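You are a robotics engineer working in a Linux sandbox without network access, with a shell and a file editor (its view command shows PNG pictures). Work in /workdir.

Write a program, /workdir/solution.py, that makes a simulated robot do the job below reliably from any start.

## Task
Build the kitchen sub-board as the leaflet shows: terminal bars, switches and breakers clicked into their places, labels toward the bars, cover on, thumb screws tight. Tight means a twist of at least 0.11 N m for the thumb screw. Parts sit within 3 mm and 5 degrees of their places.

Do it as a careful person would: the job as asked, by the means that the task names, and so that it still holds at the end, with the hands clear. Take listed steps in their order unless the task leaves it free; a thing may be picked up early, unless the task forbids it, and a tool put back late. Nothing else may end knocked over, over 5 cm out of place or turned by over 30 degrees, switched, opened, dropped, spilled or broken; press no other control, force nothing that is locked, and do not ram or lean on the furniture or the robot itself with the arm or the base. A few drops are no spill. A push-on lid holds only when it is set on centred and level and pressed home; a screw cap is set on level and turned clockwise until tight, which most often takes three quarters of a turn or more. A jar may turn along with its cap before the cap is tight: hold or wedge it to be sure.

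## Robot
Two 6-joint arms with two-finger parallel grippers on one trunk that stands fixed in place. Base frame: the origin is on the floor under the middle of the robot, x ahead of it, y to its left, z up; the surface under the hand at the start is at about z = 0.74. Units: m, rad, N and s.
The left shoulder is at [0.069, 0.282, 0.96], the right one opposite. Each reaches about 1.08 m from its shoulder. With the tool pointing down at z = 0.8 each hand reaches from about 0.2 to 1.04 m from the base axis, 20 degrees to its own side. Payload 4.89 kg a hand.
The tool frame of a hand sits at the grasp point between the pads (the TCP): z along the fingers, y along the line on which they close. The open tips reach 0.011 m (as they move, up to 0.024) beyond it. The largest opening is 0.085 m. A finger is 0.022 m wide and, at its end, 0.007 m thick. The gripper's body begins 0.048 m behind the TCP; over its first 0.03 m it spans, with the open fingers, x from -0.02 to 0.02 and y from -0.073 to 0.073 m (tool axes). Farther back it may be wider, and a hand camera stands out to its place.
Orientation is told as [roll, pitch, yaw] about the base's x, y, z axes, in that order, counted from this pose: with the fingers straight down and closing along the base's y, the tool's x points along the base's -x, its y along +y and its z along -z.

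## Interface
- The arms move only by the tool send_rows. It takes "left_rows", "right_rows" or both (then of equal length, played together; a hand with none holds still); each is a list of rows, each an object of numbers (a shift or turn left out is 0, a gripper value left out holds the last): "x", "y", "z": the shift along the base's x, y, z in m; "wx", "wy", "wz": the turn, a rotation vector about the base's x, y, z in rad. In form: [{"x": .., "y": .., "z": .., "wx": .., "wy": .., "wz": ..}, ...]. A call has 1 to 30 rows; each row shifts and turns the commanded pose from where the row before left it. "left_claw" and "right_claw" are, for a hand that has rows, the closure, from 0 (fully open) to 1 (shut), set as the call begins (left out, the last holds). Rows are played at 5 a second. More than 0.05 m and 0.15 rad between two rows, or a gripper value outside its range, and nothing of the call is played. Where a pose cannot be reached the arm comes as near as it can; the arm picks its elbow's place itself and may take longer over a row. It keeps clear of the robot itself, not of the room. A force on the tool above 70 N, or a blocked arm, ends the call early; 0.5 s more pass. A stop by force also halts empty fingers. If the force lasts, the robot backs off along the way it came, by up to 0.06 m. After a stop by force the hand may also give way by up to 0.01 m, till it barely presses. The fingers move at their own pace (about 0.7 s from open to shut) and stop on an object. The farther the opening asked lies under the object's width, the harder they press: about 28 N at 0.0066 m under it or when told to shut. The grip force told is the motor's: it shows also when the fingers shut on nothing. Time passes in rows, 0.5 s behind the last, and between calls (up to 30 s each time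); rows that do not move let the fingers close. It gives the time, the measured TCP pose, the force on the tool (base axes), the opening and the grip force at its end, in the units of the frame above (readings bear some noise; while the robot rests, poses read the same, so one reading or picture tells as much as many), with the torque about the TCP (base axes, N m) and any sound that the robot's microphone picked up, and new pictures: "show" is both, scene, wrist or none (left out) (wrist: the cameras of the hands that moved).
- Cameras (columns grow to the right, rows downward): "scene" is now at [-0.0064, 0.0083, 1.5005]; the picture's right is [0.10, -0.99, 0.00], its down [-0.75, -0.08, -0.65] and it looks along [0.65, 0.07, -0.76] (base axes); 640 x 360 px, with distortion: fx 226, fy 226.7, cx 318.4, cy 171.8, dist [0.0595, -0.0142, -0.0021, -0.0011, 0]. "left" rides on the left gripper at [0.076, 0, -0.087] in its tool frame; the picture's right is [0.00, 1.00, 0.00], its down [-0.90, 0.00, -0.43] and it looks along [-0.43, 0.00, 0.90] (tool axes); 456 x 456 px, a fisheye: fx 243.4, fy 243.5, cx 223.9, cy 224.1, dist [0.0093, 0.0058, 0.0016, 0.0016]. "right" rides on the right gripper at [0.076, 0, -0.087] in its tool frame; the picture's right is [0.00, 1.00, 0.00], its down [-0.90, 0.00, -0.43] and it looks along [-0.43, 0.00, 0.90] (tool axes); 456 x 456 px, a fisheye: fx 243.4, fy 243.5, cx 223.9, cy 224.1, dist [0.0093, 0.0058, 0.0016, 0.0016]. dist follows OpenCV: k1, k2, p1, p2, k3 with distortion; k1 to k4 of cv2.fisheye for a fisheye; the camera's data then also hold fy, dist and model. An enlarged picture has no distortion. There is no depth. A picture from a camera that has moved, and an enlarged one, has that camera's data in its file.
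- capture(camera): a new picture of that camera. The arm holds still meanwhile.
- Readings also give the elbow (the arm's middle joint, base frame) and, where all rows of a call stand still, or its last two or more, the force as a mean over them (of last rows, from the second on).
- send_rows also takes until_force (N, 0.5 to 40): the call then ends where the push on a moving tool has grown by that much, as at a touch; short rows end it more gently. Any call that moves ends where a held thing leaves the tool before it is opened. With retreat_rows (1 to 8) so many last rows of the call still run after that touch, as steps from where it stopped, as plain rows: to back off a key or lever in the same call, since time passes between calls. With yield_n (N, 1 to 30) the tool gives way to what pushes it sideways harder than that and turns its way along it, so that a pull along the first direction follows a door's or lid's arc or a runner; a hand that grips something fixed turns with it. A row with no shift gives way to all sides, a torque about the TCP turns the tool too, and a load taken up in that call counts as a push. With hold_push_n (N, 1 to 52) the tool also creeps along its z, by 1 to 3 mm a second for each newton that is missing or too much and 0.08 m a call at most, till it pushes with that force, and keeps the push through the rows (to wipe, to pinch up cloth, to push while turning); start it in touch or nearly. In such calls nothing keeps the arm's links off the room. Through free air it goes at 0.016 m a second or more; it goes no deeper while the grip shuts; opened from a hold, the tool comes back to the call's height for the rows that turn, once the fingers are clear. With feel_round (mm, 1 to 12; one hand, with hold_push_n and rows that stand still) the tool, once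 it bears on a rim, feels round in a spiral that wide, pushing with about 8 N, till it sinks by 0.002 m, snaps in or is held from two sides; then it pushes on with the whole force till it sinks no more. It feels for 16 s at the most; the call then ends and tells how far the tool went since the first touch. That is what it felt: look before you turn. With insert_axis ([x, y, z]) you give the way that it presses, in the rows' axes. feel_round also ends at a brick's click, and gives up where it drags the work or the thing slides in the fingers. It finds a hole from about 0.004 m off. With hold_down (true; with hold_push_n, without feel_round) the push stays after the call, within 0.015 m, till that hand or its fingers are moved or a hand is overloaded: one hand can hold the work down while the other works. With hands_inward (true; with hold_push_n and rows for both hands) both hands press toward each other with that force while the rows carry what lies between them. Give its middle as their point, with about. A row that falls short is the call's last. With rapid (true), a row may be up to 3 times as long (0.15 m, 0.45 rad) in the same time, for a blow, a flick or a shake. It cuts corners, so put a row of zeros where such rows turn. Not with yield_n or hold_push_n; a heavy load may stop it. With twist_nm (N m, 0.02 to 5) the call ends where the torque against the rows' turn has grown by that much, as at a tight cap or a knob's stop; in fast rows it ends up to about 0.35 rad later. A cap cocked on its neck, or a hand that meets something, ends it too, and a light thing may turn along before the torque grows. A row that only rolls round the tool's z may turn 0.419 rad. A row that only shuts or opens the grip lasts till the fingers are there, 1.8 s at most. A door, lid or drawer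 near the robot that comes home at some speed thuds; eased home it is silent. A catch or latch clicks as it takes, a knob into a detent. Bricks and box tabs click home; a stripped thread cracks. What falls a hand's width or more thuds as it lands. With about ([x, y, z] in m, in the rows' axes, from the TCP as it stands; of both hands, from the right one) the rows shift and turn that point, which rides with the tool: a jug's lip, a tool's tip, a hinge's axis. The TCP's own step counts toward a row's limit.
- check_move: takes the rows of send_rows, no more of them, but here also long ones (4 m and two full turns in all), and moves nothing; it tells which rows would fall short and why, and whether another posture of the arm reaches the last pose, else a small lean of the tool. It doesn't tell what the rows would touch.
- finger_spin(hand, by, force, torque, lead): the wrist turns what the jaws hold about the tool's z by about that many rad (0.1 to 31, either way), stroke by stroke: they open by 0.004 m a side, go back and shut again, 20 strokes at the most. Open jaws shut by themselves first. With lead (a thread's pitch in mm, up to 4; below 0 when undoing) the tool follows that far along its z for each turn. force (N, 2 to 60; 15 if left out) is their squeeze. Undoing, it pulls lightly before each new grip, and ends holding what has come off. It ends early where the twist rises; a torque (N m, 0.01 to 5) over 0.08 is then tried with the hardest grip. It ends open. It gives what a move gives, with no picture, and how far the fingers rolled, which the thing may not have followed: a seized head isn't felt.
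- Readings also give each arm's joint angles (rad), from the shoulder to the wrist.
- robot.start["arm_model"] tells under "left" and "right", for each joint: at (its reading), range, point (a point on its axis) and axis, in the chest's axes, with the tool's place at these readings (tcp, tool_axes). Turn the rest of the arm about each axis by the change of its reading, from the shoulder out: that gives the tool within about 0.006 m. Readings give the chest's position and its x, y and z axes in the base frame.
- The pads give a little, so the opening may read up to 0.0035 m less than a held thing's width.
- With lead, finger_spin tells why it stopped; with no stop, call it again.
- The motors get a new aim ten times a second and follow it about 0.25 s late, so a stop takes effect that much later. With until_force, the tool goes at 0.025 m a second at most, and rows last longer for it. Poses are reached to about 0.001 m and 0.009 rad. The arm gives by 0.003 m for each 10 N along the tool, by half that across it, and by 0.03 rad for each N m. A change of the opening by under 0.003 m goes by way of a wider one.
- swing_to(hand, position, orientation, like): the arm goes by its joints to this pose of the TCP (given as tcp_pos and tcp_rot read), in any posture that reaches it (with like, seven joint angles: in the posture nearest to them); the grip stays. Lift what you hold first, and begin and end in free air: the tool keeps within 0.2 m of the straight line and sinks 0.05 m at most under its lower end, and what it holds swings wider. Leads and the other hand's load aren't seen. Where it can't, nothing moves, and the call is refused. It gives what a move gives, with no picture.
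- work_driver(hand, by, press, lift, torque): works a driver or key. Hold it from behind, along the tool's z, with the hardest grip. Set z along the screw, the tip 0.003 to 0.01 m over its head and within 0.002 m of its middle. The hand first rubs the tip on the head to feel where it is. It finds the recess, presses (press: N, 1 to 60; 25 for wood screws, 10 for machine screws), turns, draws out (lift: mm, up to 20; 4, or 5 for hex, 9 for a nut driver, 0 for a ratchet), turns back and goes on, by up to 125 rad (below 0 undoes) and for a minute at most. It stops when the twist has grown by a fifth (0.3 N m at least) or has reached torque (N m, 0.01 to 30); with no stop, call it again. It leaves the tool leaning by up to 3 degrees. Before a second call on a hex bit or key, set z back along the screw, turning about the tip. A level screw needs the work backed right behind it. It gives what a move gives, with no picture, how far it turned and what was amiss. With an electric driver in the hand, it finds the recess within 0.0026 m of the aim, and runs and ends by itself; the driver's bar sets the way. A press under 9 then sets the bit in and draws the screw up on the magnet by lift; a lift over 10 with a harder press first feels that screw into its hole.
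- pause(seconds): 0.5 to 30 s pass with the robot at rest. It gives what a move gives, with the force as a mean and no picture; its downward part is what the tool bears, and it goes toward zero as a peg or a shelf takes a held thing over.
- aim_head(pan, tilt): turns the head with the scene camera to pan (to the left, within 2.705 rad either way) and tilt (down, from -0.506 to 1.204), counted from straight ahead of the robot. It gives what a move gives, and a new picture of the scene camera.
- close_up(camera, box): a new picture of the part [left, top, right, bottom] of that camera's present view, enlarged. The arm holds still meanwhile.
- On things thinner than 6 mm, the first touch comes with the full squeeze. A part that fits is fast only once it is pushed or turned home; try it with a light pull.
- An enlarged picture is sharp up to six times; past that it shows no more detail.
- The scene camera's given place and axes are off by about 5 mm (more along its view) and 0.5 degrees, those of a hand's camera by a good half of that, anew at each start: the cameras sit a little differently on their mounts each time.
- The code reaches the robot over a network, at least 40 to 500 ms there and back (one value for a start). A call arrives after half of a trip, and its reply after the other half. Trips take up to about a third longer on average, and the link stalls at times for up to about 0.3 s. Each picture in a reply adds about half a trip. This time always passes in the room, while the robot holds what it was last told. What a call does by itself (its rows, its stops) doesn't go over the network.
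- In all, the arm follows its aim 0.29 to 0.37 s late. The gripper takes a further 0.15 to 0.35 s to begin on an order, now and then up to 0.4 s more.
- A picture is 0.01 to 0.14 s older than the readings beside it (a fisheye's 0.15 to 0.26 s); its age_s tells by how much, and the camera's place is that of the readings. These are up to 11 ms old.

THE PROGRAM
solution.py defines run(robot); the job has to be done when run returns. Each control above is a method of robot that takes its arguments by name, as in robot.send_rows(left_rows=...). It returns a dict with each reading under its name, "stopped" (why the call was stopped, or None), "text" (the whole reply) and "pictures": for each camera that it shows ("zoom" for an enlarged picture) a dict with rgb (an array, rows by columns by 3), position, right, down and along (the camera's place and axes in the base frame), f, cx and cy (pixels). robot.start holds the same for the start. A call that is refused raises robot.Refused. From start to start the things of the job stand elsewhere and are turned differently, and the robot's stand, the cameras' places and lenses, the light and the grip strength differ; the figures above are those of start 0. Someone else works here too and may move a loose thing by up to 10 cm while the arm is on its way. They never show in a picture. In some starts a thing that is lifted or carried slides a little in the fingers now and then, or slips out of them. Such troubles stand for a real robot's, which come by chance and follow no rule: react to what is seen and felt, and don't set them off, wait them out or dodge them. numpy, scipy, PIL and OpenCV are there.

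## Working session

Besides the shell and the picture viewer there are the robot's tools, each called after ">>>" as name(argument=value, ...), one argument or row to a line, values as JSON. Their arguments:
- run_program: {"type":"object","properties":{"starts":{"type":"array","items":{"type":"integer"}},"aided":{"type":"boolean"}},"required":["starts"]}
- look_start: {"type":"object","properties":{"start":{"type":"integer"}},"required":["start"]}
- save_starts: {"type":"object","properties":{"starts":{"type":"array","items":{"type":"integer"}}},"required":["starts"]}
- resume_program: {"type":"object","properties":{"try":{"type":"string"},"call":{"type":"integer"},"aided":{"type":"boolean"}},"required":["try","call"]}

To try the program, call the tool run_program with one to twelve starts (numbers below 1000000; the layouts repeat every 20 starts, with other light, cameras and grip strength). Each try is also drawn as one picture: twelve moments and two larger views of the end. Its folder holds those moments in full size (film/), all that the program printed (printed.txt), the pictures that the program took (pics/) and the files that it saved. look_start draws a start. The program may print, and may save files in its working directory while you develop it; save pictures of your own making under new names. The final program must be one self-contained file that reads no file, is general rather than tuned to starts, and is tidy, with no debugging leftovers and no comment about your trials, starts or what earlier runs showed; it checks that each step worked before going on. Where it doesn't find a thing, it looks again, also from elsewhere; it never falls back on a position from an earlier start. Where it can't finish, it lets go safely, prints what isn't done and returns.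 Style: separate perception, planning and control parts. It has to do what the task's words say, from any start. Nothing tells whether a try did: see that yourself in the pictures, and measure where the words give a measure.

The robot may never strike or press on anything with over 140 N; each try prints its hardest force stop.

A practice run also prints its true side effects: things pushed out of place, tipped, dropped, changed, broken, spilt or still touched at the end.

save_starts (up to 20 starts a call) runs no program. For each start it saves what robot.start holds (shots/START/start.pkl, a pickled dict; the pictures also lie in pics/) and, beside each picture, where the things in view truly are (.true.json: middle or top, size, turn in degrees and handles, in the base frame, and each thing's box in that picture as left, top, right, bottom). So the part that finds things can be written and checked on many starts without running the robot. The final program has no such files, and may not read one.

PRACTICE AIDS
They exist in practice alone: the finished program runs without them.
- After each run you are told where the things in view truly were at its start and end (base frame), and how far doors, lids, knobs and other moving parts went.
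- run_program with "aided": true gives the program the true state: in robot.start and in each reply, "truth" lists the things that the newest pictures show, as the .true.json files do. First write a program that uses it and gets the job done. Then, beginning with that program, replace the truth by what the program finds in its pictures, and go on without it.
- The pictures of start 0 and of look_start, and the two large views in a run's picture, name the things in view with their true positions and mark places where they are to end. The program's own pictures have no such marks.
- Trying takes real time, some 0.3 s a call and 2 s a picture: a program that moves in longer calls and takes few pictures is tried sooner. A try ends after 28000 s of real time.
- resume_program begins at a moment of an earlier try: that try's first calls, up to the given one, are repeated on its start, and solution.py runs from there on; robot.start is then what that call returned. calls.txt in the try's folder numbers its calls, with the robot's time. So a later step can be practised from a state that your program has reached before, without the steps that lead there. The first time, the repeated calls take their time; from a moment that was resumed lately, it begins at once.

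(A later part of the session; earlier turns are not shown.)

>>> run_program(
  starts=[520,522,523,524,526,527,529,532,533,535,536,537],
  aided=true,
)

```text
start 520: the program ran to its end; ended at 1450 s after 556 calls; force stops 0; side effects: none; picture: runs/022_start520/film.png
truly, at the start (base frame, m): sub-board back box middle [0.681, 0.075, 0.775], turned 96.0 degrees; sub-board cover middle [0.54, 0.423, 0.775], turned 5.0 degrees; red main switch middle [0.721, -0.328, 0.787], turned 98.0 degrees; grey trip switch middle [0.887, -0.251, 0.76], turned 98.0 degrees; purple hob breaker middle [0.591, -0.219, 0.787], turned -92.0 degrees; orange oven breaker middle [0.734, -0.163, 0.787], turned -92.0 degrees; teal socket breaker middle [0.589, -0.281, 0.787], turned -92.0 degrees; yellow light breaker middle [0.731, -0.225, 0.787], turned -92.0 degrees; blue terminal bar middle [0.863, 0.373, 0.752], turned 20.0 degrees; green terminal bar middle [0.825, 0.558, 0.752], turned 63.0 degrees; thumb screw middle [0.804, 0.474, 0.763], turned -64.0 degrees; thumb screw middle [0.795, 0.437, 0.763], turned -86.0 degrees; sub-board parts board middle [0.661, -0.222, 0.744], turned -92.0 degrees; sub-board parts board middle [0.675, 0.375, 0.753], turned -90.0 degrees; brown spares box tuck flap middle [0.91, -0.518, 0.741], turned to -0.0 degrees (shut 90.0, open 0.0); brown spares box left lid wing middle [0.789, -0.609, 0.741], turned to 0.0 degrees (shut 90.0, open 0.0)
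truly, at the end (base frame, m): sub-board back box middle [0.677, 0.074, 0.775], turned 96.0 degrees; sub-board cover middle [0.677, 0.074, 0.802], turned 96.0 degrees; red main switch middle [0.697, 0.022, 0.802], turned 96.0 degrees; grey trip switch middle [0.693, 0.057, 0.802], turned 96.0 degrees; purple hob breaker middle [0.69, 0.084, 0.802], turned 96.0 degrees; orange oven breaker middle [0.688, 0.102, 0.802], turned 96.0 degrees; teal socket breaker middle [0.687, 0.12, 0.802], turned 96.0 degrees; yellow light breaker middle [0.685, 0.137, 0.802], turned 96.0 degrees; blue terminal bar middle [0.627, 0.026, 0.777], turned -84.0 degrees; green terminal bar middle [0.618, 0.11, 0.777], turned -84.0 degrees; thumb screw middle [0.681, 0.171, 0.814], turned -126.0 degrees; thumb screw middle [0.702, -0.02, 0.814], turned -177.0 degrees; blue hinge carton middle [0.58, -0.78, 0.749], turned 86.0 degrees
truly, parts that move: brown spares box tuck flap turns from 90 (shut) to 0 (open) degrees: -0 at the start, -0 to -0 on the way, -0 at the end; brown spares box left lid wing turns from 90 (shut) to 0 (open) degrees: 0 at the start, 0 to 0 on the way, 0 at the end; brown spares box lid turns from 90 (shut) to 0 (open) degrees: -0 at the start, -0 to -0 on the way, -0 at the end
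fitting the trip switch: it slipped in the fingers
fitting the oven breaker: it slipped in the fingers
The sub-board is built.

start 522: the program ran to its end; ended at 1390 s after 497 calls; force stops 0; side effects: none; picture: runs/022_start522/film.png
truly, at the start (base frame, m): sub-board back box middle [0.528, 0.126, 0.775], turned -164.0 degrees; sub-board cover middle [0.567, 0.425, 0.776], turned -90.0 degrees; red main switch middle [0.602, -0.35, 0.783], turned 133.0 degrees; grey trip switch middle [0.396, -0.226, 0.758], turned 22.0 degrees; purple hob breaker middle [0.539, -0.199, 0.787], turned -90.0 degrees; orange oven breaker middle [0.68, -0.138, 0.787], turned -90.0 degrees; teal socket breaker middle [0.539, -0.261, 0.787], turned -90.0 degrees; yellow light breaker middle [0.679, -0.2, 0.787], turned -90.0 degrees; blue terminal bar middle [0.852, 0.375, 0.752], turned -84.0 degrees; green terminal bar middle [0.387, 0.304, 0.752], turned -110.0 degrees; thumb screw middle [0.74, 0.358, 0.763], turned 41.0 degrees; thumb screw middle [0.682, 0.391, 0.763], turned -13.0 degrees; sub-board parts board middle [0.609, -0.199, 0.744], turned -90.0 degrees; sub-board parts board middle [0.625, 0.425, 0.753], turned -90.0 degrees; sub-board leaflet middle [0.921, 0.084, 0.873], turned -79.0 degrees
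truly, at the end (base frame, m): sub-board back box middle [0.527, 0.128, 0.775], turned -164.0 degrees; sub-board cover middle [0.528, 0.127, 0.802], turned -164.0 degrees; red main switch middle [0.575, 0.156, 0.802], turned -164.0 degrees; grey trip switch middle [0.54, 0.146, 0.802], turned -164.0 degrees; purple hob breaker middle [0.514, 0.139, 0.802], turned -164.0 degrees; orange oven breaker middle [0.497, 0.134, 0.802], turned -164.0 degrees; teal socket breaker middle [0.48, 0.129, 0.802], turned -164.0 degrees; yellow light breaker middle [0.463, 0.124, 0.802], turned -164.0 degrees; blue terminal bar middle [0.582, 0.086, 0.777], turned -164.0 degrees; green terminal bar middle [0.501, 0.063, 0.777], turned -164.0 degrees; thumb screw middle [0.43, 0.115, 0.814], turned -20.0 degrees; thumb screw middle [0.615, 0.168, 0.814], turned -63.0 degrees; blue hinge carton middle [0.53, -0.73, 0.749], turned 86.0 degrees; brown spares box left inner wall middle [0.651, -0.755, 0.741], turned to 0.0 degrees (shut 90.0, open 0.0)
truly, parts that move: brown spares box left inner wall turns from 90 (shut) to 0 (open) degrees: 0 at the start, 0 to 0 on the way, 0 at the end; brown spares box tuck flap turns from 90 (shut) to 0 (open) degrees: -0 at the start, -0 to -0 on the way, -0 at the end; brown spares box lid turns from 90 (shut) to 0 (open) degrees: -0 at the start, -0 to -0 on the way, -0 at the end; brown spares box left lid wing turns from 90 (shut) to 0 (open) degrees: 0 at the start, 0 to 0 on the way, 0 at the end; brown spares box left back ear turns from 90 (shut) to 0 (open) degrees: 0 at the start, 0 to 0 on the way, 0 at the end
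The sub-board is built.

start 523: the program ran to its end; ended at 1466 s after 632 calls; force stops 0; side effects: none; picture: runs/022_start523/film.png
truly, at the start (base frame, m): sub-board back box middle [0.627, -0.033, 0.775], turned -110.0 degrees; sub-board cover middle [0.592, 0.28, 0.776], turned 104.0 degrees; red main switch middle [0.721, -0.443, 0.787], turned 157.0 degrees; grey trip switch middle [0.533, -0.464, 0.787], turned 75.0 degrees; purple hob breaker middle [0.585, -0.36, 0.787], turned -85.0 degrees; orange oven breaker middle [0.719, -0.286, 0.787], turned -85.0 degrees; teal socket breaker middle [0.591, -0.422, 0.787], turned -85.0 degrees; yellow light breaker middle [0.725, -0.348, 0.787], turned -85.0 degrees; blue terminal bar middle [0.812, 0.206, 0.761], turned 3.0 degrees; green terminal bar middle [0.844, 0.281, 0.758], turned -136.0 degrees; thumb screw middle [0.753, 0.441, 0.754], turned -177.0 degrees; thumb screw middle [0.872, 0.207, 0.754], turned 101.0 degrees; sub-board parts board middle [0.655, -0.354, 0.744], turned -85.0 degrees; sub-board parts board middle [0.675, 0.275, 0.753], turned -90.0 degrees; sub-board leaflet middle [0.935, -0.079, 0.873], turned -92.0 degrees
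truly, at the end (base frame, m): sub-board back box middle [0.627, -0.034, 0.775], turned -110.0 degrees; sub-board cover middle [0.628, -0.033, 0.802], turned -110.0 degrees; red main switch middle [0.632, 0.022, 0.802], turned -110.0 degrees; grey trip switch middle [0.62, -0.012, 0.802], turned -110.0 degrees; purple hob breaker middle [0.611, -0.037, 0.802], turned -110.0 degrees; orange oven breaker middle [0.605, -0.054, 0.802], turned -110.0 degrees; teal socket breaker middle [0.599, -0.07, 0.802], turned -110.0 degrees; yellow light breaker middle [0.593, -0.087, 0.802], turned -110.0 degrees; blue terminal bar middle [0.693, -0.013, 0.777], turned -110.0 degrees; green terminal bar middle [0.664, -0.092, 0.777], turned 70.0 degrees; thumb screw middle [0.647, 0.061, 0.814], turned 153.0 degrees; thumb screw middle [0.581, -0.119, 0.814], turned 35.0 degrees; blue hinge carton middle [0.58, -0.88, 0.749], turned 86.0 degrees
truly, parts that move: brown spares box tuck flap turns from 90 (shut) to 0 (open) degrees: -0 at the start, -0 to -0 on the way, -0 at the end; brown spares box left lid wing turns from 90 (shut) to 0 (open) degrees: 0 at the start, 0 to 0 on the way, 0 at the end; brown spares box lid turns from 90 (shut) to 0 (open) degrees: -0 at the start, -0 to -0 on the way, -0 at the end; brown spares box left back ear turns from 90 (shut) to 0 (open) degrees: 0 at the start, 0 to 0 on the way, 0 at the end
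fitting the first thumb screw: the box is not where it was
fitting the first thumb screw: it slipped in the fingers
The sub-board is built.

start 524: the program ran to its end; ended at 1934 s after 767 calls; force stops 0; side effects: none; picture: runs/022_start524/film.png
truly, at the start (base frame, m): sub-board back box middle [0.552, 0.06, 0.775], turned 12.0 degrees; sub-board cover middle [0.493, 0.388, 0.776], turned -112.0 degrees; red main switch middle [0.818, -0.167, 0.778], turned -24.0 degrees; grey trip switch middle [0.514, -0.176, 0.787], turned 137.0 degrees; purple hob breaker middle [0.547, -0.249, 0.787], turned -89.0 degrees; orange oven breaker middle [0.686, -0.185, 0.787], turned -89.0 degrees; teal socket breaker middle [0.548, -0.311, 0.787], turned -89.0 degrees; yellow light breaker middle [0.687, -0.247, 0.787], turned -89.0 degrees; blue terminal bar middle [0.84, 0.384, 0.752], turned 25.0 degrees; green terminal bar middle [0.748, 0.348, 0.761], turned -168.0 degrees; thumb screw middle [0.717, 0.197, 0.749], turned -2.0 degrees; thumb screw middle [0.808, 0.497, 0.754], turned 6.0 degrees; sub-board parts board middle [0.617, -0.248, 0.744], turned -89.0 degrees; sub-board parts board middle [0.625, 0.375, 0.753], turned -90.0 degrees; sub-board leaflet middle [0.906, 0.12, 0.873], turned -93.0 degrees; brown spares box tuck flap middle [0.86, -0.518, 0.741], turned to -0.0 degrees (shut 90.0, open 0.0)
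truly, at the end (base frame, m): sub-board back box middle [0.551, 0.061, 0.775], turned 12.0 degrees; sub-board cover middle [0.551, 0.062, 0.802], turned 12.0 degrees; red main switch middle [0.501, 0.037, 0.802], turned 12.0 degrees; grey trip switch middle [0.536, 0.044, 0.802], turned 12.0 degrees; purple hob breaker middle [0.562, 0.049, 0.802], turned 12.0 degrees; orange oven breaker middle [0.58, 0.053, 0.802], turned 12.0 degrees; teal socket breaker middle [0.597, 0.057, 0.802], turned 12.0 degrees; yellow light breaker middle [0.615, 0.061, 0.802], turned 12.0 degrees; blue terminal bar middle [0.498, 0.106, 0.777], turned 12.0 degrees; green terminal bar middle [0.58, 0.124, 0.777], turned -168.0 degrees; thumb screw middle [0.647, 0.067, 0.814], turned 38.0 degrees; thumb screw middle [0.459, 0.028, 0.814], turned 8.0 degrees; blue hinge carton middle [0.53, -0.78, 0.749], turned 86.0 degrees; brown spares box left inner wall middle [0.651, -0.805, 0.741], turned to 0.0 degrees (shut 90.0, open 0.0)
truly, parts that move: brown spares box tuck flap turns from 90 (shut) to 0 (open) degrees: -0 at the start, -0 to -0 on the way, -0 at the end; brown spares box lid turns from 90 (shut) to 0 (open) degrees: -0 at the start, -0 to -0 on the way, -0 at the end; brown spares box left lid wing turns from 90 (shut) to 0 (open) degrees: 0 at the start, 0 to 0 on the way, 0 at the end; brown spares box left back ear turns from 90 (shut) to 0 (open) degrees: 0 at the start, 0 to 0 on the way, 0 at the end; brown spares box left inner wall turns from 90 (shut) to 0 (open) degrees: 0 at the start, 0 to 0 on the way, 0 at the end
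fitting the first thumb screw: it slipped in the fingers
fitting the second thumb screw: it is not in its seat
fitting the second thumb screw: the fingers did not shut on it as planned
fitting the second thumb screw: it is not in its seat
The sub-board is built.

start 526: the program ran to its end; ended at 1488 s after 570 calls; force stops 0; side effects: none; picture: runs/022_start526/film.png
truly, at the start (base frame, m): sub-board back box middle [0.554, 0.074, 0.775], turned -80.0 degrees; sub-board cover middle [0.557, 0.389, 0.776], turned -16.0 degrees; red main switch middle [0.624, -0.405, 0.784], turned 28.0 degrees; grey trip switch middle [0.684, -0.14, 0.787], turned -86.0 degrees; purple hob breaker middle [0.597, -0.256, 0.787], turned -88.0 degrees; orange oven breaker middle [0.735, -0.19, 0.787], turned -88.0 degrees; teal socket breaker middle [0.598, -0.318, 0.787], turned -88.0 degrees; yellow light breaker middle [0.736, -0.252, 0.787], turned -88.0 degrees; blue terminal bar middle [0.786, 0.235, 0.76], turned 67.0 degrees; green terminal bar middle [0.901, 0.493, 0.752], turned -71.0 degrees; thumb screw middle [0.771, 0.361, 0.763], turned 69.0 degrees; thumb screw middle [0.873, 0.324, 0.754], turned -133.0 degrees; sub-board parts board middle [0.661, 0.365, 0.753], turned -90.0 degrees; sub-board parts board middle [0.666, -0.254, 0.744], turned -88.0 degrees
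truly, at the end (base frame, m): sub-board back box middle [0.554, 0.075, 0.775], turned -80.0 degrees; sub-board cover middle [0.555, 0.075, 0.802], turned -80.0 degrees; red main switch middle [0.531, 0.126, 0.802], turned -80.0 degrees; grey trip switch middle [0.537, 0.091, 0.802], turned -80.0 degrees; purple hob breaker middle [0.542, 0.064, 0.802], turned -80.0 degrees; orange oven breaker middle [0.545, 0.047, 0.802], turned -80.0 degrees; teal socket breaker middle [0.548, 0.029, 0.802], turned -80.0 degrees; yellow light breaker middle [0.551, 0.012, 0.802], turned -80.0 degrees; blue terminal bar middle [0.601, 0.126, 0.777], turned -80.0 degrees; green terminal bar middle [0.616, 0.043, 0.777], turned 100.0 degrees; thumb screw middle [0.557, -0.022, 0.814], turned 105.0 degrees; thumb screw middle [0.524, 0.167, 0.814], turned -137.0 degrees; blue hinge carton middle [0.58, -0.78, 0.749], turned 86.0 degrees
truly, parts that move: brown spares box tuck flap turns from 90 (shut) to 0 (open) degrees: -0 at the start, -0 to -0 on the way, -0 at the end; brown spares box left lid wing turns from 90 (shut) to 0 (open) degrees: 0 at the start, 0 to 0 on the way, 0 at the end; brown spares box lid turns from 90 (shut) to 0 (open) degrees: -0 at the start, -0 to -0 on the way, -0 at the end; brown spares box left back ear turns from 90 (shut) to 0 (open) degrees: 0 at the start, 0 to 0 on the way, 0 at the end
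fitting the hob breaker: it slipped in the fingers
The sub-board is built.

start 527: the program ran to its end; ended at 1850 s after 771 calls; force stops 1, the hardest at 70 N; side effects: none; picture: runs/022_start527/film.png
truly, at the start (base frame, m): sub-board back box middle [0.549, -0.035, 0.775], turned 85.0 degrees; sub-board cover middle [0.496, 0.351, 0.776], turned -58.0 degrees; red main switch middle [0.833, -0.275, 0.758], turned 28.0 degrees; grey trip switch middle [0.463, -0.249, 0.784], turned 144.0 degrees; purple hob breaker middle [0.555, -0.335, 0.787], turned -90.0 degrees; orange oven breaker middle [0.695, -0.273, 0.787], turned -90.0 degrees; teal socket breaker middle [0.555, -0.397, 0.787], turned -90.0 degrees; yellow light breaker middle [0.695, -0.335, 0.787], turned -90.0 degrees; blue terminal bar middle [0.656, 0.233, 0.761], turned -101.0 degrees; green terminal bar middle [0.716, 0.096, 0.752], turned 79.0 degrees; thumb screw middle [0.635, 0.18, 0.763], turned 93.0 degrees; thumb screw middle [0.769, 0.364, 0.754], turned 47.0 degrees; sub-board parts board middle [0.625, -0.335, 0.744], turned -90.0 degrees; sub-board parts board middle [0.599, 0.311, 0.753], turned -101.0 degrees; brown spares box tuck flap middle [0.86, -0.618, 0.741], turned to -0.0 degrees (shut 90.0, open 0.0); brown spares box left lid wing middle [0.739, -0.709, 0.741], turned to 0.0 degrees (shut 90.0, open 0.0)
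truly, at the end (base frame, m): sub-board back box middle [0.549, -0.034, 0.775], turned 85.0 degrees; sub-board cover middle [0.548, -0.035, 0.802], turned 85.0 degrees; red main switch middle [0.558, -0.089, 0.802], turned 85.0 degrees; grey trip switch middle [0.562, -0.054, 0.802], turned 85.0 degrees; purple hob breaker middle [0.564, -0.027, 0.802], turned 85.0 degrees; orange oven breaker middle [0.566, -0.009, 0.802], turned 85.0 degrees; teal socket breaker middle [0.567, 0.009, 0.802], turned 85.0 degrees; yellow light breaker middle [0.569, 0.026, 0.802], turned 85.0 degrees; blue terminal bar middle [0.491, -0.071, 0.777], turned 85.0 degrees; green terminal bar middle [0.499, 0.012, 0.777], turned 85.0 degrees; thumb screw middle [0.572, 0.06, 0.814], turned 45.0 degrees; thumb screw middle [0.555, -0.131, 0.814], turned -57.0 degrees; blue hinge carton middle [0.53, -0.88, 0.749], turned 86.0 degrees
truly, parts that move: brown spares box tuck flap turns from 90 (shut) to 0 (open) degrees: -0 at the start, -0 to -0 on the way, -0 at the end; brown spares box left lid wing turns from 90 (shut) to 0 (open) degrees: 0 at the start, 0 to 0 on the way, 0 at the end; brown spares box lid turns from 90 (shut) to 0 (open) degrees: -0 at the start, -0 to -0 on the way, -0 at the end
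fitting the socket breaker: it slipped in the fingers
fitting the socket breaker: it does not sit in the fingers as it should
fitting the cover: it does not go into its seat
fitting the cover: it slipped in the fingers
The sub-board is built.

start 529: the program ran to its end; ended at 1331 s after 522 calls; force stops 0; side effects: none; picture: runs/022_start529/film.png
truly, at the start (base frame, m): sub-board back box middle [0.588, 0.023, 0.775], turned -174.0 degrees; sub-board cover middle [0.596, 0.391, 0.776], turned 45.0 degrees; red main switch middle [0.733, -0.469, 0.778], turned -91.0 degrees; grey trip switch middle [0.577, -0.2, 0.787], turned 145.0 degrees; purple hob breaker middle [0.587, -0.306, 0.787], turned -85.0 degrees; orange oven breaker middle [0.721, -0.232, 0.787], turned -85.0 degrees; teal socket breaker middle [0.592, -0.368, 0.787], turned -85.0 degrees; yellow light breaker middle [0.726, -0.293, 0.787], turned -85.0 degrees; blue terminal bar middle [0.788, 0.072, 0.752], turned 6.0 degrees; green terminal bar middle [0.756, 0.182, 0.758], turned 81.0 degrees; thumb screw middle [0.778, 0.324, 0.763], turned -177.0 degrees; thumb screw middle [0.845, 0.342, 0.754], turned 2.0 degrees; sub-board parts board middle [0.656, -0.3, 0.744], turned -85.0 degrees; sub-board parts board middle [0.664, 0.329, 0.753], turned -90.0 degrees; sub-board leaflet middle [0.937, 0.036, 0.873], turned -90.0 degrees
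truly, at the end (base frame, m): sub-board back box middle [0.588, 0.024, 0.775], turned -175.0 degrees; sub-board cover middle [0.59, 0.023, 0.802], turned -175.0 degrees; red main switch middle [0.641, 0.043, 0.802], turned -175.0 degrees; grey trip switch middle [0.606, 0.039, 0.802], turned -175.0 degrees; purple hob breaker middle [0.579, 0.037, 0.802], turned -175.0 degrees; orange oven breaker middle [0.561, 0.035, 0.802], turned -175.0 degrees; teal socket breaker middle [0.543, 0.033, 0.802], turned -175.0 degrees; yellow light breaker middle [0.525, 0.032, 0.802], turned -175.0 degrees; blue terminal bar middle [0.636, -0.027, 0.777], turned 5.0 degrees; green terminal bar middle [0.552, -0.035, 0.777], turned -174.0 degrees; thumb screw middle [0.683, 0.047, 0.814], turned 137.0 degrees; thumb screw middle [0.492, 0.029, 0.814], turned -33.0 degrees; blue hinge carton middle [0.58, -0.83, 0.749], turned 86.0 degrees
truly, parts that move: brown spares box tuck flap turns from 90 (shut) to 0 (open) degrees: -0 at the start, -0 to -0 on the way, -0 at the end; brown spares box left lid wing turns from 90 (shut) to 0 (open) degrees: 0 at the start, 0 to 0 on the way, 0 at the end; brown spares box lid turns from 90 (shut) to 0 (open) degrees: -0 at the start, -0 to -0 on the way, -0 at the end; brown spares box left back ear turns from 90 (shut) to 0 (open) degrees: 0 at the start, 0 to 0 on the way, 0 at the end
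fitting the first thumb screw: a finger met something on the way down
fitting the second thumb screw: it is not in its seat
The sub-board is built.

start 532: the program ran to its end; ended at 1453 s after 551 calls; force stops 0; side effects: none; picture: runs/022_start532/film.png
truly, at the start (base frame, m): sub-board back box middle [0.533, 0.172, 0.775], turned 66.0 degrees; sub-board cover middle [0.598, 0.505, 0.776], turned 179.0 degrees; red main switch middle [0.687, -0.292, 0.784], turned -8.0 degrees; grey trip switch middle [0.929, -0.175, 0.76], turned -180.0 degrees; purple hob breaker middle [0.639, -0.152, 0.787], turned -86.0 degrees; orange oven breaker middle [0.774, -0.08, 0.787], turned -86.0 degrees; teal socket breaker middle [0.644, -0.214, 0.787], turned -86.0 degrees; yellow light breaker middle [0.779, -0.142, 0.787], turned -86.0 degrees; blue terminal bar middle [0.761, 0.136, 0.752], turned 84.0 degrees; green terminal bar middle [0.866, 0.192, 0.752], turned -57.0 degrees; thumb screw middle [0.805, 0.472, 0.763], turned -2.0 degrees; thumb screw middle [0.798, 0.649, 0.754], turned -34.0 degrees; sub-board parts board middle [0.709, -0.147, 0.744], turned -86.0 degrees; sub-board parts board middle [0.725, 0.475, 0.753], turned -90.0 degrees
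truly, at the end (base frame, m): sub-board back box middle [0.533, 0.174, 0.775], turned 66.0 degrees; sub-board cover middle [0.532, 0.175, 0.802], turned 66.0 degrees; red main switch middle [0.524, 0.12, 0.802], turned 66.0 degrees; grey trip switch middle [0.539, 0.153, 0.802], turned 66.0 degrees; purple hob breaker middle [0.55, 0.177, 0.802], turned 66.0 degrees; orange oven breaker middle [0.557, 0.194, 0.802], turned 66.0 degrees; teal socket breaker middle [0.564, 0.21, 0.802], turned 67.0 degrees; yellow light breaker middle [0.571, 0.227, 0.802], turned 66.0 degrees; blue terminal bar middle [0.466, 0.158, 0.777], turned 66.0 degrees; green terminal bar middle [0.499, 0.235, 0.777], turned 66.0 degrees; thumb screw middle [0.584, 0.257, 0.814], turned -31.0 degrees; thumb screw middle [0.507, 0.081, 0.814], turned -156.0 degrees; blue hinge carton middle [0.63, -0.68, 0.749], turned 86.0 degrees
truly, parts that move: brown spares box left lid wing turns from 90 (shut) to 0 (open) degrees: 0 at the start, 0 to 0 on the way, 0 at the end; brown spares box left back ear turns from 90 (shut) to 0 (open) degrees: 0 at the start, 0 to 0 on the way, 0 at the end; brown spares box tuck flap turns from 90 (shut) to 0 (open) degrees: -0 at the start, -0 to -0 on the way, -0 at the end; brown spares box lid turns from 90 (shut) to 0 (open) degrees: -0 at the start, -0 to -0 on the way, -0 at the end
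The sub-board is built.

start 533: the program ran to its end; ended at 1314 s after 508 calls; force stops 0; side effects: none; picture: runs/022_start533/film.png
truly, at the start (base frame, m): sub-board back box middle [0.553, 0.068, 0.775], turned 179.0 degrees; sub-board cover middle [0.496, 0.415, 0.775], turned -62.0 degrees; red main switch middle [0.589, -0.137, 0.787], turned 71.0 degrees; grey trip switch middle [0.801, -0.299, 0.778], turned 0.0 degrees; purple hob breaker middle [0.555, -0.235, 0.787], turned -90.0 degrees; orange oven breaker middle [0.695, -0.173, 0.787], turned -90.0 degrees; teal socket breaker middle [0.555, -0.297, 0.787], turned -90.0 degrees; yellow light breaker middle [0.695, -0.235, 0.787], turned -90.0 degrees; blue terminal bar middle [0.425, 0.226, 0.752], turned -13.0 degrees; green terminal bar middle [0.715, 0.28, 0.761], turned 77.0 degrees; thumb screw middle [0.674, 0.441, 0.763], turned -64.0 degrees; thumb screw middle [0.524, 0.233, 0.754], turned 176.0 degrees; sub-board parts board middle [0.625, -0.235, 0.744], turned -90.0 degrees; sub-board parts board middle [0.625, 0.375, 0.753], turned -90.0 degrees; brown spares box tuck flap middle [0.86, -0.518, 0.741], turned to -0.0 degrees (shut 90.0, open 0.0); brown spares box left lid wing middle [0.739, -0.609, 0.741], turned to 0.0 degrees (shut 90.0, open 0.0)
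truly, at the end (base frame, m): sub-board back box middle [0.553, 0.069, 0.775], turned 179.0 degrees; sub-board cover middle [0.554, 0.068, 0.802], turned 179.0 degrees; red main switch middle [0.608, 0.082, 0.802], turned 179.0 degrees; grey trip switch middle [0.572, 0.083, 0.802], turned 179.0 degrees; purple hob breaker middle [0.544, 0.083, 0.802], turned 179.0 degrees; orange oven breaker middle [0.527, 0.083, 0.802], turned 179.0 degrees; teal socket breaker middle [0.509, 0.084, 0.802], turned 179.0 degrees; yellow light breaker middle [0.491, 0.084, 0.802], turned 179.0 degrees; blue terminal bar middle [0.594, 0.013, 0.777], turned -1.0 degrees; green terminal bar middle [0.51, 0.015, 0.777], turned -1.0 degrees; thumb screw middle [0.457, 0.085, 0.814], turned -40.0 degrees; thumb screw middle [0.649, 0.081, 0.814], turned 134.0 degrees; blue hinge carton middle [0.53, -0.78, 0.749], turned 86.0 degrees; brown spares box left inner wall middle [0.651, -0.805, 0.741], turned to 0.0 degrees (shut 90.0, open 0.0)
truly, parts that move: brown spares box tuck flap turns from 90 (shut) to 0 (open) degrees: -0 at the start, -0 to -0 on the way, -0 at the end; brown spares box left lid wing turns from 90 (shut) to 0 (open) degrees: 0 at the start, 0 to 0 on the way, 0 at the end; brown spares box left inner wall turns from 90 (shut) to 0 (open) degrees: 0 at the start, 0 to 0 on the way, 0 at the end; brown spares box lid turns from 90 (shut) to 0 (open) degrees: -0 at the start, -0 to -0 on the way, -0 at the end
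fitting the cover: it is not in its seat
The sub-board is built.

start 535: the program ran to its end; ended at 1287 s after 496 calls; force stops 0; side effects: none; picture: runs/022_start535/film.png
truly, at the start (base frame, m): sub-board back box middle [0.609, 0.053, 0.775], turned -94.0 degrees; sub-board cover middle [0.537, 0.34, 0.776], turned -169.0 degrees; red main switch middle [0.634, -0.385, 0.784], turned 38.0 degrees; grey trip switch middle [0.588, -0.19, 0.787], turned -81.0 degrees; purple hob breaker middle [0.547, -0.254, 0.787], turned -87.0 degrees; orange oven breaker middle [0.684, -0.185, 0.787], turned -87.0 degrees; teal socket breaker middle [0.551, -0.316, 0.787], turned -87.0 degrees; yellow light breaker middle [0.687, -0.247, 0.787], turned -87.0 degrees; blue terminal bar middle [0.686, 0.557, 0.752], turned -9.0 degrees; green terminal bar middle [0.906, 0.422, 0.752], turned -41.0 degrees; thumb screw middle [0.638, 0.481, 0.763], turned 83.0 degrees; thumb screw middle [0.788, 0.454, 0.754], turned -27.0 degrees; sub-board parts board middle [0.625, 0.375, 0.753], turned -90.0 degrees; sub-board parts board middle [0.617, -0.251, 0.744], turned -87.0 degrees
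truly, at the end (base frame, m): sub-board back box middle [0.61, 0.053, 0.775], turned -94.0 degrees; sub-board cover middle [0.611, 0.052, 0.802], turned -94.0 degrees; red main switch middle [0.6, 0.107, 0.802], turned -94.0 degrees; grey trip switch middle [0.598, 0.072, 0.802], turned -94.0 degrees; purple hob breaker middle [0.596, 0.044, 0.802], turned -94.0 degrees; orange oven breaker middle [0.595, 0.026, 0.802], turned -94.0 degrees; teal socket breaker middle [0.593, 0.009, 0.802], turned -94.0 degrees; yellow light breaker middle [0.592, -0.009, 0.802], turned -94.0 degrees; blue terminal bar middle [0.668, 0.091, 0.777], turned -94.0 degrees; green terminal bar middle [0.662, 0.007, 0.777], turned -94.0 degrees; thumb screw middle [0.59, -0.042, 0.814], turned -58.0 degrees; thumb screw middle [0.603, 0.149, 0.814], turned -104.0 degrees; blue hinge carton middle [0.53, -0.78, 0.749], turned 86.0 degrees; brown spares box left inner wall middle [0.651, -0.805, 0.741], turned to 0.0 degrees (shut 90.0, open 0.0)
truly, parts that move: brown spares box left inner wall turns from 90 (shut) to 0 (open) degrees: 0 at the start, 0 to 0 on the way, 0 at the end; brown spares box tuck flap turns from 90 (shut) to 0 (open) degrees: -0 at the start, -0 to -0 on the way, -0 at the end; brown spares box lid turns from 90 (shut) to 0 (open) degrees: -0 at the start, -0 to -0 on the way, -0 at the end; brown spares box left lid wing turns from 90 (shut) to 0 (open) degrees: 0 at the start, 0 to 0 on the way, 0 at the end
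The sub-board is built.

start 536: the program ran to its end; ended at 1040 s after 452 calls; force stops 0; side effects: none; picture: runs/022_start536/film.png
truly, at the start (base frame, m): sub-board back box middle [0.577, 0.061, 0.775], turned -88.0 degrees; sub-board cover middle [0.452, 0.427, 0.775], turned -67.0 degrees; red main switch middle [0.547, -0.374, 0.784], turned 38.0 degrees; grey trip switch middle [0.442, -0.311, 0.784], turned 123.0 degrees; purple hob breaker middle [0.547, -0.229, 0.787], turned -92.0 degrees; orange oven breaker middle [0.689, -0.172, 0.787], turned -92.0 degrees; teal socket breaker middle [0.545, -0.291, 0.787], turned -92.0 degrees; yellow light breaker middle [0.687, -0.234, 0.787], turned -92.0 degrees; blue terminal bar middle [0.73, 0.47, 0.761], turned 92.0 degrees; green terminal bar middle [0.61, 0.521, 0.761], turned -139.0 degrees; thumb screw middle [0.705, 0.156, 0.754], turned -24.0 degrees; thumb screw middle [0.523, 0.251, 0.754], turned -160.0 degrees; sub-board parts board middle [0.605, 0.402, 0.753], turned -82.0 degrees; sub-board parts board middle [0.617, -0.232, 0.744], turned -92.0 degrees; sub-board leaflet middle [0.921, 0.085, 0.873], turned -91.0 degrees
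truly, at the end (base frame, m): sub-board back box middle [0.577, 0.06, 0.775], turned -88.0 degrees; sub-board cover middle [0.578, 0.06, 0.802], turned -88.0 degrees; red main switch middle [0.562, 0.113, 0.802], turned -88.0 degrees; grey trip switch middle [0.563, 0.078, 0.802], turned -88.0 degrees; purple hob breaker middle [0.564, 0.051, 0.802], turned -88.0 degrees; orange oven breaker middle [0.564, 0.033, 0.802], turned -88.0 degrees; teal socket breaker middle [0.565, 0.015, 0.802], turned -88.0 degrees; yellow light breaker middle [0.566, -0.002, 0.802], turned -88.0 degrees; blue terminal bar middle [0.631, 0.104, 0.777], turned -88.0 degrees; green terminal bar middle [0.634, 0.02, 0.777], turned 92.0 degrees; thumb screw middle [0.56, 0.155, 0.814], turned -94.0 degrees; thumb screw middle [0.567, -0.036, 0.814], turned 127.0 degrees; blue hinge carton middle [0.53, -0.78, 0.749], turned 86.0 degrees; brown spares box left inner wall middle [0.651, -0.805, 0.741], turned to 0.0 degrees (shut 90.0, open 0.0)
truly, parts that move: brown spares box tuck flap turns from 90 (shut) to 0 (open) degrees: -0 at the start, -0 to -0 on the way, -0 at the end; brown spares box lid turns from 90 (shut) to 0 (open) degrees: -0 at the start, -0 to -0 on the way, -0 at the end; brown spares box left lid wing turns from 90 (shut) to 0 (open) degrees: 0 at the start, 0 to 0 on the way, 0 at the end; brown spares box left back ear turns from 90 (shut) to 0 (open) degrees: 0 at the start, 0 to 0 on the way, 0 at the end; brown spares box left inner wall turns from 90 (shut) to 0 (open) degrees: 0 at the start, 0 to 0 on the way, 0 at the end
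The sub-board is built.

start 537: the program ran to its end; ended at 1282 s after 458 calls; force stops 0; side effects: none; picture: runs/022_start537/film.png
truly, at the start (base frame, m): sub-board back box middle [0.646, -0.004, 0.775], turned -168.0 degrees; sub-board cover middle [0.562, 0.332, 0.776], turned 6.0 degrees; red main switch middle [0.633, -0.451, 0.778], turned 70.0 degrees; grey trip switch middle [0.821, -0.447, 0.778], turned 102.0 degrees; purple hob breaker middle [0.595, -0.268, 0.787], turned -92.0 degrees; orange oven breaker middle [0.738, -0.213, 0.787], turned -92.0 degrees; teal socket breaker middle [0.592, -0.33, 0.787], turned -92.0 degrees; yellow light breaker middle [0.735, -0.275, 0.787], turned -92.0 degrees; blue terminal bar middle [0.872, 0.457, 0.752], turned 63.0 degrees; green terminal bar middle [0.823, 0.318, 0.761], turned 7.0 degrees; thumb screw middle [0.667, 0.176, 0.754], turned -36.0 degrees; thumb screw middle [0.585, 0.165, 0.754], turned 28.0 degrees; sub-board parts board middle [0.668, 0.333, 0.753], turned -89.0 degrees; sub-board parts board middle [0.665, -0.271, 0.744], turned -92.0 degrees
truly, at the end (base frame, m): sub-board back box middle [0.647, -0.004, 0.775], turned -169.0 degrees; sub-board cover middle [0.647, -0.005, 0.802], turned -169.0 degrees; red main switch middle [0.697, 0.02, 0.802], turned -169.0 degrees; grey trip switch middle [0.662, 0.013, 0.802], turned -169.0 degrees; purple hob breaker middle [0.636, 0.008, 0.802], turned -169.0 degrees; orange oven breaker middle [0.618, 0.004, 0.802], turned -169.0 degrees; teal socket breaker middle [0.601, 0.001, 0.802], turned -169.0 degrees; yellow light breaker middle [0.584, -0.002, 0.802], turned -169.0 degrees; blue terminal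 bar middle [0.699, -0.05, 0.777], turned 11.0 degrees; green terminal bar middle [0.616, -0.066, 0.777], turned 11.0 degrees; thumb screw middle [0.738, 0.028, 0.814], turned -84.0 degrees; thumb screw middle [0.55, -0.009, 0.814], turned -25.0 degrees; blue hinge carton middle [0.58, -0.83, 0.749], turned 86.0 degrees
truly, parts that move: brown spares box tuck flap turns from 90 (shut) to 0 (open) degrees: -0 at the start, -0 to -0 on the way, -0 at the end; brown spares box left lid wing turns from 90 (shut) to 0 (open) degrees: 0 at the start, 0 to 0 on the way, 0 at the end; brown spares box lid turns from 90 (shut) to 0 (open) degrees: -0 at the start, -0 to -0 on the way, -0 at the end; brown spares box left back ear turns from 90 (shut) to 0 (open) degrees: 0 at the start, 0 to 0 on the way, 0 at the end
The sub-board is built.
```

```bash
cd /workdir; cp -r src src_022; grep -h "probe" runs/022_*/log.txt; for s in 520 522 523 524 526 527 529 532 533 535 536 537; do echo "--- $s $(tail -1 runs/022_start$s/log.txt)"; grep '!!' runs/022_start$s/log.txt; done
```

```text
531  1389 == probe -1
534  1394   probe 0.06 True angle 0.008 twist 0.060
537  1399   probe 0.09 True angle 0.005 twist -0.060
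540  1405   probe 0.12 True angle -0.002 twist 0.080
543  1410   probe 0.15 True angle 0.008 twist -0.030
546  1416   probe 0.18 True angle 0.012 twist -0.020
549  1427   probe 0.22 False angle 0.789 twist 0.030
554  1444 == probe 1
557  1450   probe 0.17 True angle -0.036 twist 0.030
560  1456   probe 0.2 True angle -0.040 twist 0.080
563  1462   probe 0.25 True angle -0.070 twist 0.020
566  1476   probe 0.3 False angle -0.792 twist -0.060
482  1232 == probe -1
485  1243   probe 0.06 True angle 0.804 twist 0.010
488  1254   probe 0.09 False angle 0.797 twist -0.010
492  1264 == probe 1
495  1271   probe 0.17 True angle -0.266 twist 0.010
498  1280   probe 0.2 True angle -0.298 twist 0.020
501  1291   probe 0.25 True angle -0.396 twist -0.040
504  1304   probe 0.3 False angle -0.790 twist 0.020
--- 520 556  1450 cpu 356 wall 2764
132   394 !! set_down it slipped in the fingers
230   619 !! fit it slipped in the fingers
--- 522 497  1390 cpu 322 wall 2638
--- 523 632  1466 cpu 384 wall 2791
296   649 !! check_load the box is not where it was
353   789 !! set_down it slipped in the fingers
--- 524 767  1934 cpu 494 wall 3151
303   741 !! insert it slipped in the fingers
450  1138 !! fit it is not in its seat
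485  1221 !! grasp the fingers did not shut on it as planned
532  1330 !! fit it is not in its seat
--- 526 570  1488 cpu 329 wall 2946
172   504 !! fit it slipped in the fingers
--- 527 771  1850 cpu 423 wall 3172
230   604 !! insert it slipped in the fingers
269   704 !! check_load it does not sit in the fingers as it should
433  1035 !! insert it does not go into its seat
474  1145 !! insert it slipped in the fingers
--- 529 522  1331 cpu 304 wall 2523
275   707 !! grasp a finger met something on the way down
365   894 !! fit it is not in its seat
--- 532 551  1453 cpu 315 wall 2643
--- 533 508  1314 cpu 305 wall 2655
273   706 !! fit it is not in its seat
--- 535 496  1287 cpu 253 wall 2419
--- 536 452  1040 cpu 219 wall 1890
--- 537 458  1281 cpu 302 wall 2482
```

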